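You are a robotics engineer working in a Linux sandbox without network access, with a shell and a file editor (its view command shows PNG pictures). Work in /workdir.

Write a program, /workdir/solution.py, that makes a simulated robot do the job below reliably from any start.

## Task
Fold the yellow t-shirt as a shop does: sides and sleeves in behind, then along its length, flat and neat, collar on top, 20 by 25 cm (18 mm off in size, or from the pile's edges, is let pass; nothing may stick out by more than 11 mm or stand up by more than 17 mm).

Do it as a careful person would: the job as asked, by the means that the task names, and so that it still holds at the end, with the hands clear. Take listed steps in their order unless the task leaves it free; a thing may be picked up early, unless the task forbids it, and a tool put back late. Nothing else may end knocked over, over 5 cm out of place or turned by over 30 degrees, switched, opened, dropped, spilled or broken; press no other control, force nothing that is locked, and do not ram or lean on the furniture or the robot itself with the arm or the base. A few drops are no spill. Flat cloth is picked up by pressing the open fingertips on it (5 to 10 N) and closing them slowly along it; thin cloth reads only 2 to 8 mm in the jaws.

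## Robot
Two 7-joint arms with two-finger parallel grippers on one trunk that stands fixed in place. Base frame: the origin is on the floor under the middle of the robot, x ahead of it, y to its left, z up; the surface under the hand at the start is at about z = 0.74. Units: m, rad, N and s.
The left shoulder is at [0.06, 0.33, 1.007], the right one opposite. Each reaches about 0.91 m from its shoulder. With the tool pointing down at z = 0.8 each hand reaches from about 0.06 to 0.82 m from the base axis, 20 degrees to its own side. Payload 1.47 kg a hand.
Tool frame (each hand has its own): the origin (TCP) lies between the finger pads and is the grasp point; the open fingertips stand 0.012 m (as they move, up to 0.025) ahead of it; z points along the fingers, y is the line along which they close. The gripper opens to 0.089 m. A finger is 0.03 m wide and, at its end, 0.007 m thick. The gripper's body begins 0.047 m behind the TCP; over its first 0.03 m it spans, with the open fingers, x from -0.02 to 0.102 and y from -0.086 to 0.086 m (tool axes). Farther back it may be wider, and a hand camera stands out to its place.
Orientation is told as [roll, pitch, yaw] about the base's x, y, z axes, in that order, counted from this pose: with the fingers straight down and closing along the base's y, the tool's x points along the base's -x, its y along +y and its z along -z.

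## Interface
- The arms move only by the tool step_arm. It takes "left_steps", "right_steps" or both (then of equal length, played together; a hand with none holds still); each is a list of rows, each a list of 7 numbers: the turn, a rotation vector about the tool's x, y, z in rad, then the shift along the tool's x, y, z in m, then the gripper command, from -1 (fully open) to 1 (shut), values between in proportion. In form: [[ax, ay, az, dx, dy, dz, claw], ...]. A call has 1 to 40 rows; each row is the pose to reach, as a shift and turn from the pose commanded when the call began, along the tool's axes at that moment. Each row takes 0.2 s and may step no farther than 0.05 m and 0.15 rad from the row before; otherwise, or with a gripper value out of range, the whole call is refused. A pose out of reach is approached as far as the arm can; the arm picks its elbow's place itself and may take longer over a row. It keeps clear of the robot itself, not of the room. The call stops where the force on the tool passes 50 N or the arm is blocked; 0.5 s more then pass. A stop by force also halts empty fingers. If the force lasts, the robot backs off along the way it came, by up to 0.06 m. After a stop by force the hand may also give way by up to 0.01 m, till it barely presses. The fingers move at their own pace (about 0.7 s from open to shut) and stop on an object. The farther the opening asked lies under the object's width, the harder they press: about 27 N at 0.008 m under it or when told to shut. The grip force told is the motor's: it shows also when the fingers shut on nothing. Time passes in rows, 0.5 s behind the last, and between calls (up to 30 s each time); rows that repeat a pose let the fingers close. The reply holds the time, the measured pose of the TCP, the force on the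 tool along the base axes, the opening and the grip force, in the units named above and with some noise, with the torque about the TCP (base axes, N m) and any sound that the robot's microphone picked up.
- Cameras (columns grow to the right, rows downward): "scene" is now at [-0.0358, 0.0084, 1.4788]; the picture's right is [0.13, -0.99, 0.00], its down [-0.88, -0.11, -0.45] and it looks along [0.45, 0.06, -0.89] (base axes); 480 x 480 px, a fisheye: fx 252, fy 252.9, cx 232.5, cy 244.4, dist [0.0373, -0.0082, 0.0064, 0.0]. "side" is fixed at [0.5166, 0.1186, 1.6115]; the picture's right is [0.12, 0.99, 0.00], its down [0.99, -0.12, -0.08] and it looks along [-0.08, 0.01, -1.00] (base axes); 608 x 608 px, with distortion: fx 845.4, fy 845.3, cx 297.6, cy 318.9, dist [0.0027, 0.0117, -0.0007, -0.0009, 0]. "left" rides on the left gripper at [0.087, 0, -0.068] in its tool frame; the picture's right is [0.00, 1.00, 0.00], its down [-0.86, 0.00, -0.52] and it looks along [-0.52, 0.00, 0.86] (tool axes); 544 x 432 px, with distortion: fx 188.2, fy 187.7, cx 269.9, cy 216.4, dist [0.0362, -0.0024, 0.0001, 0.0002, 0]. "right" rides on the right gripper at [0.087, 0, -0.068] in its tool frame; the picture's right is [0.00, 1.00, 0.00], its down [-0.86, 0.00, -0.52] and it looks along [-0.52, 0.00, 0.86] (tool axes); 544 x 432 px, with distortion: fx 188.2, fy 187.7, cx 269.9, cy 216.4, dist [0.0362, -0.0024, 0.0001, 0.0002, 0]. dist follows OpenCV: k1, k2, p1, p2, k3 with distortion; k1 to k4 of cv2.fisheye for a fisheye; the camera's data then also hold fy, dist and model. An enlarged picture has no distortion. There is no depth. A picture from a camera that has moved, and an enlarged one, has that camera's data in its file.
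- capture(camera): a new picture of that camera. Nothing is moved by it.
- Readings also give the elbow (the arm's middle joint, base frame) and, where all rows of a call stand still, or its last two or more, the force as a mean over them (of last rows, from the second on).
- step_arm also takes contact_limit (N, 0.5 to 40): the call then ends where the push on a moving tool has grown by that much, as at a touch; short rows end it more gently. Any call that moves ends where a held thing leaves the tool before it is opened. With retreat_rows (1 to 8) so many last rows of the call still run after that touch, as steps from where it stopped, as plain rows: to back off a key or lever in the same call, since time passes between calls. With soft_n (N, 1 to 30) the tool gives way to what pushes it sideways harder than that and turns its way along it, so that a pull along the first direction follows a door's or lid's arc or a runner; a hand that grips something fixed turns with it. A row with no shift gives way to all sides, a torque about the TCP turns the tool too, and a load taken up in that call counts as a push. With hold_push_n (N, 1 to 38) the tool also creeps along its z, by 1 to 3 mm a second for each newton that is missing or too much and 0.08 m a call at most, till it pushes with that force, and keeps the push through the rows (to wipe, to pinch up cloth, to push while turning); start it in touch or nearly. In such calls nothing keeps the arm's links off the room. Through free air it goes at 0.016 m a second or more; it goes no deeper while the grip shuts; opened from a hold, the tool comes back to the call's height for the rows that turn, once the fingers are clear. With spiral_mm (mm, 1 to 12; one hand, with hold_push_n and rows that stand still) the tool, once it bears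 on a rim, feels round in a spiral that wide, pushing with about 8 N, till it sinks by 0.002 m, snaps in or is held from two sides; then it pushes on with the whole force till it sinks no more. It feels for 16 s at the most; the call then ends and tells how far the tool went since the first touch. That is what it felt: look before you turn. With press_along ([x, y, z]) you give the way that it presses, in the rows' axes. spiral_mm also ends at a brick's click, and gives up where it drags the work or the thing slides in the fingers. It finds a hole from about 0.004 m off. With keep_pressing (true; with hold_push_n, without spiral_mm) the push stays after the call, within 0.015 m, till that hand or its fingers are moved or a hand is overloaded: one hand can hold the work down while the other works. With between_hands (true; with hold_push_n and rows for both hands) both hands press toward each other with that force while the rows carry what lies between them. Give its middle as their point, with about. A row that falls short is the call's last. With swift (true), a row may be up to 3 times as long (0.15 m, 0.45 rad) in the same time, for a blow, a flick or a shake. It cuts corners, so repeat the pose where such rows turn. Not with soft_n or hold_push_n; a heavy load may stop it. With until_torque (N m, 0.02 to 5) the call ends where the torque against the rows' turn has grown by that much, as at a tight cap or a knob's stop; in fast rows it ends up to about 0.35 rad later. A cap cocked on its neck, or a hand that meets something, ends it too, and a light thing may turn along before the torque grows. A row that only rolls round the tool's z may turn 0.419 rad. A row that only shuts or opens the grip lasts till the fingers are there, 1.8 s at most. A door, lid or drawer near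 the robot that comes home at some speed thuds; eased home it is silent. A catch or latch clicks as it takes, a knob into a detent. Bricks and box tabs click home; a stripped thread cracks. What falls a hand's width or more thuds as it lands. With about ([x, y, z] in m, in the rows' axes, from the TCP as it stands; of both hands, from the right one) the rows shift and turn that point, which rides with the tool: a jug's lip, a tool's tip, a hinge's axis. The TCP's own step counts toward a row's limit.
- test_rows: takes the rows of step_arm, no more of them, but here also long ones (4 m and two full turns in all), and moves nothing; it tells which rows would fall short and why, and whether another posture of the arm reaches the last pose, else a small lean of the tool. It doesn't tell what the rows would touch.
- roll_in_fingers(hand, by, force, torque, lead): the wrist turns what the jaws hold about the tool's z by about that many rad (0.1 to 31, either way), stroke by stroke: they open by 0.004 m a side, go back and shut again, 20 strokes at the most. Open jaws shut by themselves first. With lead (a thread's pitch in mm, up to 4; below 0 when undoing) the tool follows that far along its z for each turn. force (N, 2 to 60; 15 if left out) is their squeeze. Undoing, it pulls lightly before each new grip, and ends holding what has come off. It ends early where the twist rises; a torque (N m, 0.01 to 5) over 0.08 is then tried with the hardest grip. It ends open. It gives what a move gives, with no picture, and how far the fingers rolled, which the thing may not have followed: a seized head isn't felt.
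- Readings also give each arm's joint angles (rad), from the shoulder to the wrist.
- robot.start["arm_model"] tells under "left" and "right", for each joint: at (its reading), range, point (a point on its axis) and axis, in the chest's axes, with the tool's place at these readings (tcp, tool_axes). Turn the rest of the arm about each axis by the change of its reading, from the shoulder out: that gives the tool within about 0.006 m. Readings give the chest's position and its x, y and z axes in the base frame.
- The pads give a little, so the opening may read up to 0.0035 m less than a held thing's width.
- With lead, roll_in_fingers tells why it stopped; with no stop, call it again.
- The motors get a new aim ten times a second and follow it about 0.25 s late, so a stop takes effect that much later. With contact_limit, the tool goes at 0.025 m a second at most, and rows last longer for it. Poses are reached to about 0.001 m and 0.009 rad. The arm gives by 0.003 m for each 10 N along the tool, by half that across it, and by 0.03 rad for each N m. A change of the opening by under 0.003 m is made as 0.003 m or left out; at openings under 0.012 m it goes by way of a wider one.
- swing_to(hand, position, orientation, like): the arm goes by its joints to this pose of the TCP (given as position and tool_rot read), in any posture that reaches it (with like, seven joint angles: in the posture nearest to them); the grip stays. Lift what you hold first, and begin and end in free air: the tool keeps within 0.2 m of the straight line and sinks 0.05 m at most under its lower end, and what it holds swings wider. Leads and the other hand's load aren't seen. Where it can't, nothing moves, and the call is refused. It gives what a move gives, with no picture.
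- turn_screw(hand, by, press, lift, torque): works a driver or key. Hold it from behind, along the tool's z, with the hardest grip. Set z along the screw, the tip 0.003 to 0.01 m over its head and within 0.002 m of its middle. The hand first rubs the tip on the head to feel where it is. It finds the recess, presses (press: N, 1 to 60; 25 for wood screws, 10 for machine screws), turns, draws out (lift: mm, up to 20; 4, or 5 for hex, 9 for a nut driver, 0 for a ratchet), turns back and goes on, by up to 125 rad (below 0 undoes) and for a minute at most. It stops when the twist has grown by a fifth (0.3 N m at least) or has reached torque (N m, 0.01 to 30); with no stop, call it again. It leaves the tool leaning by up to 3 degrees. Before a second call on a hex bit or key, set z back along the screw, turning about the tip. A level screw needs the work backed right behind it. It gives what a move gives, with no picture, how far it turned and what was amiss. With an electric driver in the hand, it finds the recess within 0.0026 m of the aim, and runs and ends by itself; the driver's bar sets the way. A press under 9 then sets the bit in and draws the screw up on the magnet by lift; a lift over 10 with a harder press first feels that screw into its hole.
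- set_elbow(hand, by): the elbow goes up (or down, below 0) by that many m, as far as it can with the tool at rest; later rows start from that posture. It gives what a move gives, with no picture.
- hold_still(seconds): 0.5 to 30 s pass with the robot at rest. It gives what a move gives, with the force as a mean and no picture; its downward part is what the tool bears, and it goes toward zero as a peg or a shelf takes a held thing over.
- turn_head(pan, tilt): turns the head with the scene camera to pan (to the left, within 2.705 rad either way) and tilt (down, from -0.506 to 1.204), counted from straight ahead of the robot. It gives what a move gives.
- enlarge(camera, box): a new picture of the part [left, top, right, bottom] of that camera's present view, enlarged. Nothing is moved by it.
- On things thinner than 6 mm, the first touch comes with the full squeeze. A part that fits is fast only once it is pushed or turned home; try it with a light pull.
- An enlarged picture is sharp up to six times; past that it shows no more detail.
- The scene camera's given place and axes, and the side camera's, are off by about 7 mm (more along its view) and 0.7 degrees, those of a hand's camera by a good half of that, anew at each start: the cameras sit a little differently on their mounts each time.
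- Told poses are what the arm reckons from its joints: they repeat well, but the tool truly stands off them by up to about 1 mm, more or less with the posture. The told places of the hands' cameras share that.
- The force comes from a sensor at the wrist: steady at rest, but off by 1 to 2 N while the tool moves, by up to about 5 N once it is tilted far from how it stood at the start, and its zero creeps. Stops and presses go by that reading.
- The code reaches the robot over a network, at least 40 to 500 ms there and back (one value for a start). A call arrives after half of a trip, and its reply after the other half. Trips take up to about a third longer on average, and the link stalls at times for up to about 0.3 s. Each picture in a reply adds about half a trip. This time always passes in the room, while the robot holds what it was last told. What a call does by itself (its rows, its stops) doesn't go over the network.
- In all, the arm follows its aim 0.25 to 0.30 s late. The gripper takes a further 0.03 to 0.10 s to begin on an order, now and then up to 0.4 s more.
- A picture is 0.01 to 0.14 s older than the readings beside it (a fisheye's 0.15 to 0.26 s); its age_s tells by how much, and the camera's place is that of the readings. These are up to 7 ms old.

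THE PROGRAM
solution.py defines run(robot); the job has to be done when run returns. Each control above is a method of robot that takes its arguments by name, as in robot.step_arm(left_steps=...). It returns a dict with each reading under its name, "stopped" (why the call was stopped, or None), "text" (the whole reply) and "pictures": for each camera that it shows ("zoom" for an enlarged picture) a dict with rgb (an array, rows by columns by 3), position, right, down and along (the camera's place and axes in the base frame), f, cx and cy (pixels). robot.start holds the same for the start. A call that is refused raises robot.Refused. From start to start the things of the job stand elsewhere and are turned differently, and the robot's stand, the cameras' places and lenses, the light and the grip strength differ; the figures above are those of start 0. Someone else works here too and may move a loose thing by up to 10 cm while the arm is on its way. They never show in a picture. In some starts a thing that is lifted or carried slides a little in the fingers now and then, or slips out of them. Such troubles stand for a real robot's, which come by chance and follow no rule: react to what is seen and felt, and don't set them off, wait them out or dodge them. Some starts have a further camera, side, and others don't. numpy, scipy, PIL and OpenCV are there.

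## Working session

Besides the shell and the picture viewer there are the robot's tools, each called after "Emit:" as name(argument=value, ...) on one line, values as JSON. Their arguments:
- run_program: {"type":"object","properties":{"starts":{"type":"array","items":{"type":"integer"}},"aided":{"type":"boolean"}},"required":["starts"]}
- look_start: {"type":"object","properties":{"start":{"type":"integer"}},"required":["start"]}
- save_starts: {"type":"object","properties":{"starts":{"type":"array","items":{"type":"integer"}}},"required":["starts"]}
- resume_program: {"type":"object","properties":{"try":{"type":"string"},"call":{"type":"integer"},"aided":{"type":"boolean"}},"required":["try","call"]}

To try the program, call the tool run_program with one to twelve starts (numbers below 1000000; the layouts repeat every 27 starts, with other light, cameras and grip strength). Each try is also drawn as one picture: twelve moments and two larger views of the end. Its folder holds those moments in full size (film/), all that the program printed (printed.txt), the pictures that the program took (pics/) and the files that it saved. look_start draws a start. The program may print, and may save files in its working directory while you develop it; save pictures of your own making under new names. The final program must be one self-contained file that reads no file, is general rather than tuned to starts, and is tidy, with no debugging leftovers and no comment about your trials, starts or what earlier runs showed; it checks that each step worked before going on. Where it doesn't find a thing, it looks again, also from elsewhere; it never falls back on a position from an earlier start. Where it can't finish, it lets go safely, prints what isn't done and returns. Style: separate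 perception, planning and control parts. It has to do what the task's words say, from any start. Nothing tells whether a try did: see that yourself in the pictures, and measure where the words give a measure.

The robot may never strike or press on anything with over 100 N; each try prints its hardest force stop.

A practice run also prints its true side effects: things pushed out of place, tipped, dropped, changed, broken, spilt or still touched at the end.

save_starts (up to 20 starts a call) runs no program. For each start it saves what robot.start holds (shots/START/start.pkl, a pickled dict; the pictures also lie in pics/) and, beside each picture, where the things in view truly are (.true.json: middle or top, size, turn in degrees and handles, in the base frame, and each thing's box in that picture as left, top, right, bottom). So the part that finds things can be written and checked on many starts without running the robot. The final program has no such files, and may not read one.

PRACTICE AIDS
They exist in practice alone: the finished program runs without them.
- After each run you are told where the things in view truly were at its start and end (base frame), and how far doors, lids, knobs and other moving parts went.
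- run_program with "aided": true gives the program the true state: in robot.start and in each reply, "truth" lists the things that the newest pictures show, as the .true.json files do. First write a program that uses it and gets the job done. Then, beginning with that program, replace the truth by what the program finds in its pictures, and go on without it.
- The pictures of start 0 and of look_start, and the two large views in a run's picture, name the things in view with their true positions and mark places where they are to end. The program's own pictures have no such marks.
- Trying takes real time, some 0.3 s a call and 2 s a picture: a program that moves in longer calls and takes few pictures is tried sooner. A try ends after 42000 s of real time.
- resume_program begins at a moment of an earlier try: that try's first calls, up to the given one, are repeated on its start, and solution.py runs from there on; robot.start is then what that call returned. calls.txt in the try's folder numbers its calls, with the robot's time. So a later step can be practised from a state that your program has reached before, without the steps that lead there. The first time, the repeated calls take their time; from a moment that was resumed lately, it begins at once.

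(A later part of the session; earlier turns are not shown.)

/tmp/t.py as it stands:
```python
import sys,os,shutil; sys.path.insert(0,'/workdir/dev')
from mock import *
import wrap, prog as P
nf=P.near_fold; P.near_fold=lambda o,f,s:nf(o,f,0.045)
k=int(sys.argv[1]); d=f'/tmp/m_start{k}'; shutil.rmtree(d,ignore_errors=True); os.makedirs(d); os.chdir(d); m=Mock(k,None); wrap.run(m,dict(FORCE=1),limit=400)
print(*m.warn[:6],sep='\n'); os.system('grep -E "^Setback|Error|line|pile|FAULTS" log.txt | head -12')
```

```bash
cd /workdir/dev; cp prog.py ../solution.py; rm -rf src_018; cp -r ../src src_018; timeout 500 python /tmp/t.py 7 2>&1 | tail -8; python t33.py 017 156 | tail -2; python -m pyflakes ../solution.py 2>&1 | head; awk 'length>120' ../solution.py | wc -l; grep -n "open(\|truth\|pickle" ../solution.py
```

```text
Folding afresh: the pile's size is off, something stands up.
open_out@41 first@92 second_side@122 length@151 inspect@180(is,stands) open_out@186 flip@233 first@263 second_side@293 length@319 inspect@348(is,stands) open_out@354 LIMIT end 401.6 The pile is 0.220 by 0.230 m; 0.008 m sticks out; 0.017 m stands up. The pile is 0.198 by 0.233 m; 0.009 m sticks out; 0.028 m stands up.
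133 right err 0.000 jump 0.37 q [-0.8  0.1  1.2  2.7  0.   0.1 -1.9] at [ 0.46 -0.15  0.79]
133 right err 0.000 jump 0.26 q [-0.6  0.2  0.9  2.7 -0.1  0.  -1.9] at [ 0.45 -0.15  0.77]
135 right err 0.000 jump 0.11 q [-0.7  0.2  1.   2.7 -0.1  0.  -1.9] at [ 0.45 -0.16  0.77]
135 right err 0.000 jump 0.11 q [-0.8  0.1  1.1  2.7 -0.   0.  -1.9] at [ 0.44 -0.16  0.77]
135 right err 0.000 jump 0.11 q [-0.9  0.1  1.2  2.8 -0.   0.  -2. ] at [ 0.44 -0.17  0.77]
135 right err 0.000 jump 0.35 q [-1.3  0.1  1.6  2.8  0.   0.  -2. ] at [ 0.43 -0.17  0.77]
156 left Box(centre=array([ 0.48653857, -0.06685152]), along=array([0.00815623, 0.99996674]), width=np.float64(0.20536378482845977), length=np.float64(0.2429450862122362), stick_out=np.float64(0.00489260850178834), overall_width=np.float64(0.21251154401997904))
156 right Box(centre=array([ 0.48650187, -0.070538  ]), along=array([0.01095456, 0.99994   ]), width=np.float64(0.20673951911145438), length=np.float64(0.24530505946588543), stick_out=np.float64(0.0035758647955352885), overall_width=np.float64(0.212788214810457))
python3.13: No module named pyflakes
0
```

Emit:
run_program(starts=[163,166,167,169,170,173,174,177,180,183,187,188])

```text
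start 163: the program ran to its end; ended at 245 s after 114 calls; force stops 0; side effects: none; picture: runs/018_start163/film.png
truly, at the start (base frame, m): yellow t-shirt middle [0.552, 0.119, 0.766], its own corners (two of the hem, then the upper outer ends) [[0.5, 0.088, 0.746], [0.52, 0.138, 0.742], [0.566, 0.087, 0.741], [0.53, 0.263, 0.747]], the middle of its top edge [0.586, 0.162, 0.742], 20% lying open
truly, at the end (base frame, m): yellow t-shirt middle [0.481, 0.068, 0.752], its own corners (two of the hem, then the upper outer ends) [[0.47, 0.15, 0.745], [0.519, 0.148, 0.749], [0.452, 0.076, 0.753], [0.507, 0.084, 0.765]], the middle of its top edge [0.482, 0.204, 0.744], 27% lying open
The pile is 0.199 by 0.252 m; 0.005 m sticks out; 0.012 m stands up.
Done.

start 166: the program ran to its end; ended at 550 s after 252 calls; force stops 0; side effects: none; picture: runs/018_start166/film.png
truly, at the start (base frame, m): yellow t-shirt middle [0.483, 0.094, 0.766], its own corners (two of the hem, then the upper outer ends) [[0.425, 0.079, 0.746], [0.457, 0.122, 0.742], [0.488, 0.06, 0.741], [0.501, 0.239, 0.747]], the middle of its top edge [0.528, 0.127, 0.742], 21% lying open
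truly, at the end (base frame, m): yellow t-shirt middle [0.482, -0.073, 0.754], its own corners (two of the hem, then the upper outer ends) [[0.536, -0.17, 0.746], [0.467, -0.165, 0.746], [0.505, -0.093, 0.754], [0.475, -0.018, 0.757]], the middle of its top edge [0.507, -0.211, 0.744], 28% lying open
The pile is 0.206 by 0.226 m; 0.003 m sticks out; 0.012 m stands up.
Folding afresh: the pile's size is off.
Setback: stopped in row 25 (left hand): the held thing left the tool; the commanded pose is now the measured one
The pile is 0.202 by 0.248 m; 0.005 m sticks out; 0.013 m stands up.
Done.

start 167: the program ran to its end; ended at 376 s after 198 calls; force stops 0; side effects: none; picture: runs/018_start167/film.png
truly, at the start (base frame, m): yellow t-shirt middle [0.55, -0.12, 0.766], its own corners (two of the hem, then the upper outer ends) [[0.498, -0.149, 0.746], [0.52, -0.1, 0.742], [0.564, -0.153, 0.741], [0.535, 0.025, 0.747]], the middle of its top edge [0.587, -0.078, 0.742], 21% lying open
truly, at the end (base frame, m): yellow t-shirt middle [0.483, 0.078, 0.754], its own corners (two of the hem, then the upper outer ends) [[0.46, 0.165, 0.747], [0.544, 0.176, 0.749], [0.467, 0.046, 0.751], [0.518, 0.103, 0.758]], the middle of its top edge [0.493, 0.206, 0.742], 27% lying open
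The pile is 0.200 by 0.260 m; 0.003 m sticks out; 0.020 m stands up.
Folding afresh: something stands up.
The pile is 0.205 by 0.248 m; 0.006 m sticks out; 0.009 m stands up.
Done.

start 169: the program ran to its end; ended at 305 s after 150 calls; force stops 0; side effects: none; picture: runs/018_start169/film.png
truly, at the start (base frame, m): yellow t-shirt middle [0.578, 0.218, 0.766], its own corners (two of the hem, then the upper outer ends) [[0.526, 0.188, 0.746], [0.546, 0.238, 0.742], [0.592, 0.186, 0.741], [0.557, 0.362, 0.747]], the middle of its top edge [0.612, 0.261, 0.742], 20% lying open
truly, at the end (base frame, m): yellow t-shirt middle [0.5, 0.071, 0.754], its own corners (two of the hem, then the upper outer ends) [[0.488, 0.149, 0.746], [0.54, 0.158, 0.747], [0.459, 0.09, 0.751], [0.527, 0.097, 0.761]], the middle of its top edge [0.502, 0.196, 0.742], 27% lying open
Setback: no corner shows at the shirt's end
The pile is 0.201 by 0.250 m; 0.004 m sticks out; 0.014 m stands up.
Done.

start 170: the program ran to its end; ended at 215 s after 114 calls; force stops 0; side effects: none; picture: runs/018_start170/film.png
truly, at the start (base frame, m): yellow t-shirt middle [0.623, 0.155, 0.766], its own corners (two of the hem, then the upper outer ends) [[0.574, 0.121, 0.746], [0.59, 0.173, 0.742], [0.64, 0.124, 0.741], [0.592, 0.298, 0.747]], the middle of its top edge [0.655, 0.201, 0.742], 21% lying open
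truly, at the end (base frame, m): yellow t-shirt middle [0.483, 0.084, 0.754], its own corners (two of the hem, then the upper outer ends) [[0.458, 0.167, 0.757], [0.521, 0.174, 0.749], [0.453, 0.085, 0.755], [0.477, 0.107, 0.766]], the middle of its top edge [0.481, 0.207, 0.742], 27% lying open
The pile is 0.202 by 0.248 m; 0.007 m sticks out; 0.013 m stands up.
Done.

start 173: the program ran to its end; ended at 625 s after 295 calls; force stops 0; side effects: none; picture: runs/018_start173/film.png
truly, at the start (base frame, m): yellow t-shirt middle [0.515, 0.086, 0.766], its own corners (two of the hem, then the upper outer ends) [[0.457, 0.072, 0.746], [0.491, 0.114, 0.742], [0.52, 0.052, 0.741], [0.537, 0.231, 0.747]], the middle of its top edge [0.561, 0.118, 0.742], 20% lying open
truly, at the end (base frame, m): yellow t-shirt middle [0.487, 0.078, 0.753], its own corners (two of the hem, then the upper outer ends) [[0.464, 0.162, 0.747], [0.537, 0.17, 0.749], [0.471, 0.064, 0.748], [0.513, 0.115, 0.763]], the middle of its top edge [0.5, 0.209, 0.742], 27% lying open
The pile is 0.194 by 0.252 m; 0.009 m sticks out; 0.017 m stands up.
Folding afresh: something stands up.
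The pile is 0.212 by 0.259 m; 0.013 m sticks out; 0.018 m stands up.
Folding afresh: the pile's size is off, something sticks out, something stands up.
The pile is 0.200 by 0.248 m; 0.005 m sticks out; 0.007 m stands up.
Done.

start 174: the program ran to its end; ended at 225 s after 115 calls; force stops 0; side effects: none; picture: runs/018_start174/film.png
truly, at the start (base frame, m): yellow t-shirt middle [0.655, 0.139, 0.766], its own corners (two of the hem, then the upper outer ends) [[0.613, 0.095, 0.746], [0.619, 0.149, 0.742], [0.677, 0.112, 0.741], [0.594, 0.272, 0.747]], the middle of its top edge [0.676, 0.19, 0.742], 20% lying open
truly, at the end (base frame, m): yellow t-shirt middle [0.555, 0.077, 0.755], its own corners (two of the hem, then the upper outer ends) [[0.526, 0.157, 0.747], [0.596, 0.171, 0.748], [0.536, 0.058, 0.757], [0.582, 0.107, 0.773]], the middle of its top edge [0.577, 0.199, 0.742], 27% lying open
The pile is 0.198 by 0.245 m; 0.005 m sticks out; 0.015 m stands up.
Done.

start 177: the program ran to its end; ended at 209 s after 114 calls; force stops 0; side effects: none; picture: runs/018_start177/film.png
truly, at the start (base frame, m): yellow t-shirt middle [0.575, -0.024, 0.766], its own corners (two of the hem, then the upper outer ends) [[0.517, -0.039, 0.746], [0.549, 0.004, 0.742], [0.58, -0.058, 0.741], [0.593, 0.121, 0.747]], the middle of its top edge [0.62, 0.009, 0.742], 20% lying open
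truly, at the end (base frame, m): yellow t-shirt middle [0.505, 0.089, 0.754], its own corners (two of the hem, then the upper outer ends) [[0.474, 0.167, 0.746], [0.544, 0.192, 0.746], [0.465, 0.079, 0.75], [0.538, 0.12, 0.763]], the middle of its top edge [0.515, 0.21, 0.742], 26% lying open
The pile is 0.205 by 0.239 m; 0.005 m sticks out; 0.012 m stands up.
Done.

start 180: the program ran to its end; ended at 229 s after 115 calls; force stops 0; side effects: none; picture: runs/018_start180/film.png
truly, at the start (base frame, m): yellow t-shirt middle [0.464, -0.08, 0.766], its own corners (two of the hem, then the upper outer ends) [[0.409, -0.101, 0.746], [0.437, -0.055, 0.742], [0.473, -0.114, 0.741], [0.469, 0.066, 0.747]], the middle of its top edge [0.506, -0.043, 0.742], 21% lying open
truly, at the end (base frame, m): yellow t-shirt middle [0.483, 0.08, 0.753], its own corners (two of the hem, then the upper outer ends) [[0.469, 0.159, 0.749], [0.503, 0.173, 0.747], [0.435, 0.085, 0.748], [0.496, 0.099, 0.763]], the middle of its top edge [0.495, 0.211, 0.742], 27% lying open
The pile is 0.201 by 0.253 m; 0.002 m sticks out; 0.013 m stands up.
Done.

start 183: the program ran to its end; ended at 260 s after 115 calls; force stops 0; side effects: none; picture: runs/018_start183/film.png
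truly, at the start (base frame, m): yellow t-shirt middle [0.509, 0.091, 0.766], its own corners (two of the hem, then the upper outer ends) [[0.451, 0.078, 0.746], [0.485, 0.12, 0.742], [0.514, 0.057, 0.741], [0.532, 0.236, 0.747]], the middle of its top edge [0.555, 0.123, 0.742], 20% lying open
truly, at the end (base frame, m): yellow t-shirt middle [0.483, 0.076, 0.753], its own corners (two of the hem, then the upper outer ends) [[0.466, 0.163, 0.747], [0.51, 0.179, 0.748], [0.445, 0.068, 0.749], [0.508, 0.101, 0.76]], the middle of its top edge [0.488, 0.204, 0.742], 27% lying open
The pile is 0.199 by 0.247 m; 0.003 m sticks out; 0.012 m stands up.
Done.

start 187: the program ran to its end; ended at 228 s after 115 calls; force stops 0; side effects: none; picture: runs/018_start187/film.png
truly, at the start (base frame, m): yellow t-shirt middle [0.531, -0.013, 0.766], its own corners (two of the hem, then the upper outer ends) [[0.472, -0.019, 0.746], [0.511, 0.018, 0.742], [0.531, -0.048, 0.741], [0.573, 0.127, 0.747]], the middle of its top edge [0.581, 0.012, 0.742], 20% lying open
truly, at the end (base frame, m): yellow t-shirt middle [0.479, 0.088, 0.753], its own corners (two of the hem, then the upper outer ends) [[0.461, 0.162, 0.746], [0.523, 0.173, 0.752], [0.463, 0.076, 0.746], [0.505, 0.119, 0.767]], the middle of its top edge [0.485, 0.213, 0.742], 27% lying open
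The pile is 0.200 by 0.250 m; 0.004 m sticks out; 0.015 m stands up.
Done.

start 188: the program ran to its end; ended at 227 s after 115 calls; force stops 0; side effects: none; picture: runs/018_start188/film.png
truly, at the start (base frame, m): yellow t-shirt middle [0.521, 0.274, 0.766], its own corners (two of the hem, then the upper outer ends) [[0.461, 0.275, 0.746], [0.504, 0.307, 0.742], [0.517, 0.239, 0.741], [0.579, 0.408, 0.747]], the middle of its top edge [0.573, 0.293, 0.742], 20% lying open
truly, at the end (base frame, m): yellow t-shirt middle [0.488, 0.068, 0.755], its own corners (two of the hem, then the upper outer ends) [[0.447, 0.163, 0.747], [0.526, 0.163, 0.751], [0.459, 0.059, 0.745], [0.517, 0.091, 0.763]], the middle of its top edge [0.485, 0.19, 0.742], 27% lying open
The pile is 0.206 by 0.247 m; 0.007 m sticks out; 0.014 m stands up.
Done.
```

```bash
cd /workdir/dev; python t29.py 330 6 018 2>&1 | tail -14; cmp ../solution.py ../runs/018_start188/solution.py && echo same
```

```text
start163 enclosing rectangle 207 x 257 mm | top: median 17, 99.9% +13, max +13
start166 enclosing rectangle 206 x 251 mm | top: median 31, 99.9% +16, max +17
start167 enclosing rectangle 214 x 251 mm | top: median 24, 99.9% +10, max +10
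start169 enclosing rectangle 205 x 252 mm | top: median 28, 99.9% +14, max +14
start170 enclosing rectangle 209 x 250 mm | top: median 29, 99.9% +13, max +13
start173 enclosing rectangle 202 x 252 mm | top: median 21, 99.9% +10, max +11
start174 enclosing rectangle 198 x 250 mm | top: median 32, 99.9% +10, max +10
start177 enclosing rectangle 207 x 239 mm | top: median 25, 99.9% +11, max +16
start180 enclosing rectangle 204 x 255 mm | top: median 27, 99.9% +13, max +14
start183 enclosing rectangle 203 x 246 mm | top: median 31, 99.9% +12, max +13
start187 enclosing rectangle 207 x 251 mm | top: median 23, 99.9% +15, max +15
start188 enclosing rectangle 213 x 246 mm | top: median 31, 99.9% +15, max +15
same
```

View /workdir/dev/t.png

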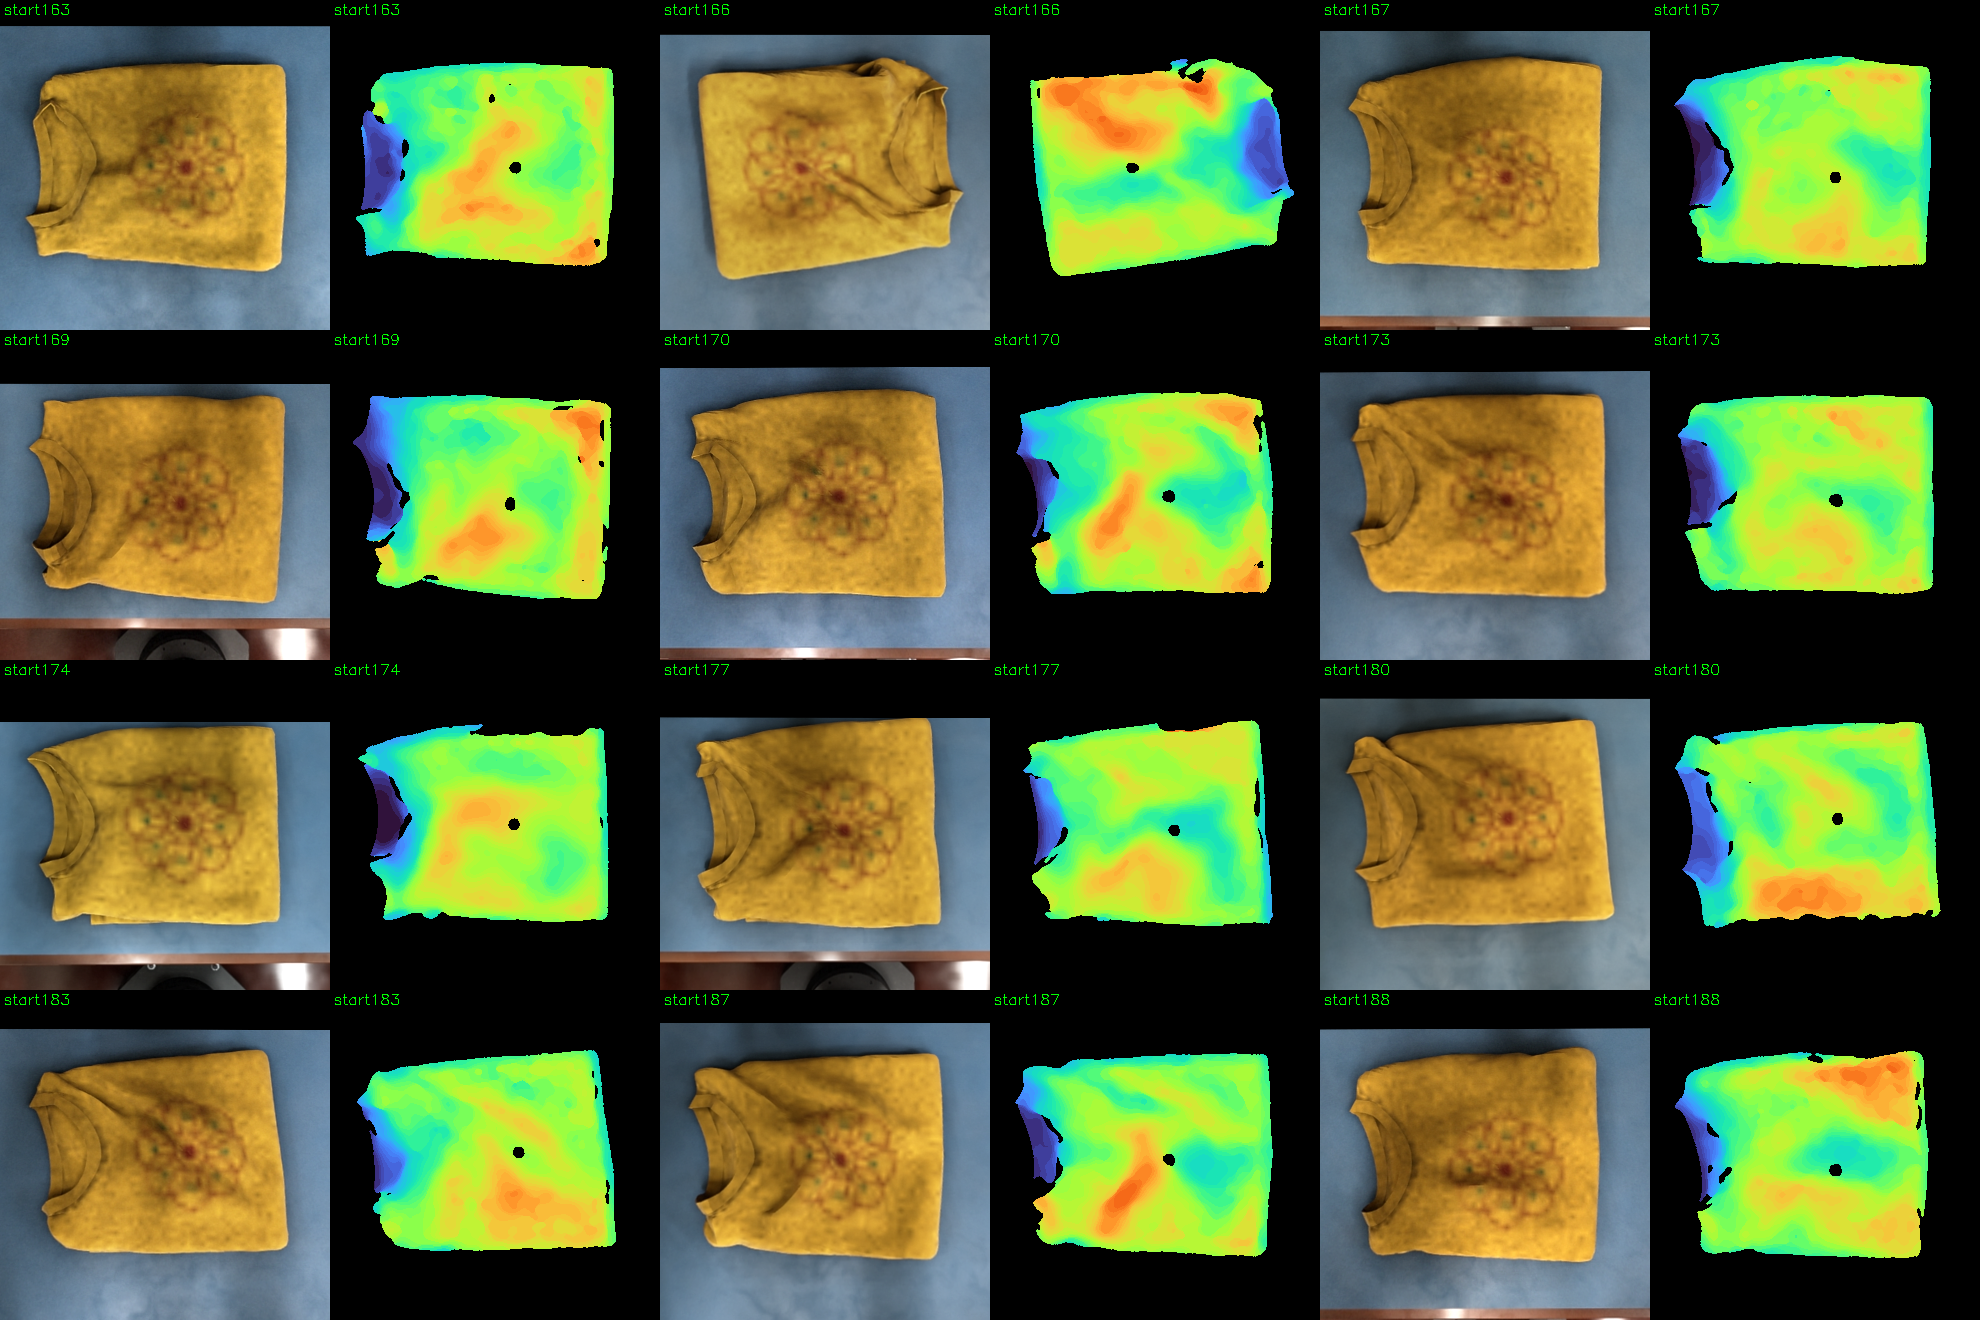

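View /workdir/runs/018_start166/film.png

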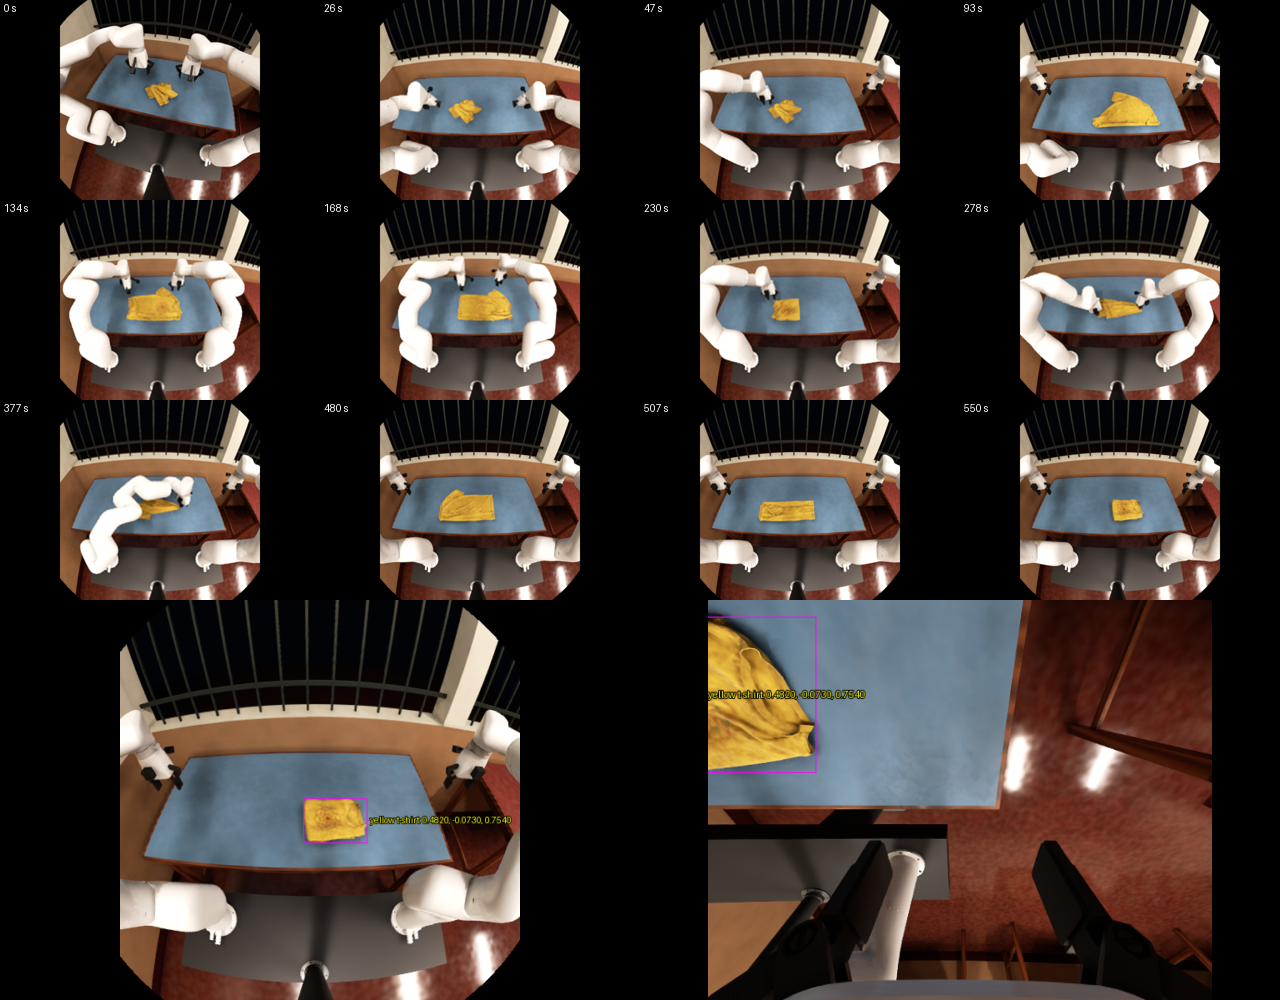

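```bash
cd /workdir; wc -l solution.py; sed -n 1,32p solution.py; echo ...; grep -n -i "trial\|earlier run\|debug\|todo\|imwrite\|open(\|pickle\|truth\|batch" solution.py; grep -n "print(" solution.py | grep -v shows_print; python - <<'E'
import ast
src=open('/workdir/solution.py').read(); t=ast.parse(src)
used={n.id for n in ast.walk(t) if isinstance(n,ast.Name) and isinstance(n.ctx,ast.Load)}|{n.attr for n in ast.walk(t) if isinstance(n,ast.Attribute)}
defs={n.name for n in ast.walk(t) if isinstance(n,(ast.FunctionDef,ast.ClassDef))}|{n.id for n in ast.walk(t) if isinstance(n,ast.Name) and isinstance(n.ctx,ast.Store) and n.id.isupper()}
imps={(a.asname or a.name) for n in ast.walk(t) if isinstance(n,(ast.Import,ast.ImportFrom)) for a in n.names}
print('unused:',sorted((defs|imps)-used-{'run','__init__'}))
E
```

```text
1322 solution.py
"""Fold a t-shirt as a shop does, with two arms and the cameras on the head and hands.

The heap is opened by hanging it from its corners. Taken by a shoulder and a hem
corner, the shirt is laid face down, which also folds one side in. The other side is
folded over it, and last the collar end over the hem end. The pile is then measured,
and folded afresh if it is not neat enough.

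Parts: perception (pictures to outlines), planning (outlines to poses), control (poses
to robot calls) and the job itself. Units are m, rad and N, in the robot's base frame.
"""
from contextlib import suppress
from dataclasses import dataclass, replace
from itertools import combinations

import cv2
import numpy as np
from scipy.ndimage import gaussian_filter1d, maximum_filter1d, median_filter
from scipy.optimize import least_squares
from scipy.spatial import cKDTree
from scipy.spatial.transform import Rotation

HANDS = ("left", "right")
SIDE = {"left": 1, "right": -1}
OTHER = {"left": "right", "right": "left"}
NOMINAL_TABLE_Z = 0.74
FOLDED_WIDTH, FOLDED_LENGTH = 0.20, 0.25
SIZE_TOLERANCE, STICK_OUT_TOLERANCE, STAND_UP_TOLERANCE = 0.018, 0.011, 0.017


class Setback(Exception):
    """A step did not work; the shirt has to be looked at afresh."""

...
889:            batch = {hand: rows[first:first + 40] for hand, rows in poses.items()}
892:                    **{hand + "_steps": self.rows(hand, rows) for hand, rows in batch.items()}, **options)
896:            for hand, rows in batch.items():
903:                for hand in batch:
1258:        print(f"The pile is {box.width:.3f} by {box.length - PARALLAX:.3f} m; {box.stick_out:.3f} m sticks out;",
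1270:                print(f"Not done: {faults}." if faults else "Done.")
1272:            print(f"Folding afresh: {faults}.")
1313:                print("Setback:", setback)
1318:        print("Not done: the shirt is not folded.")
unused: []
```

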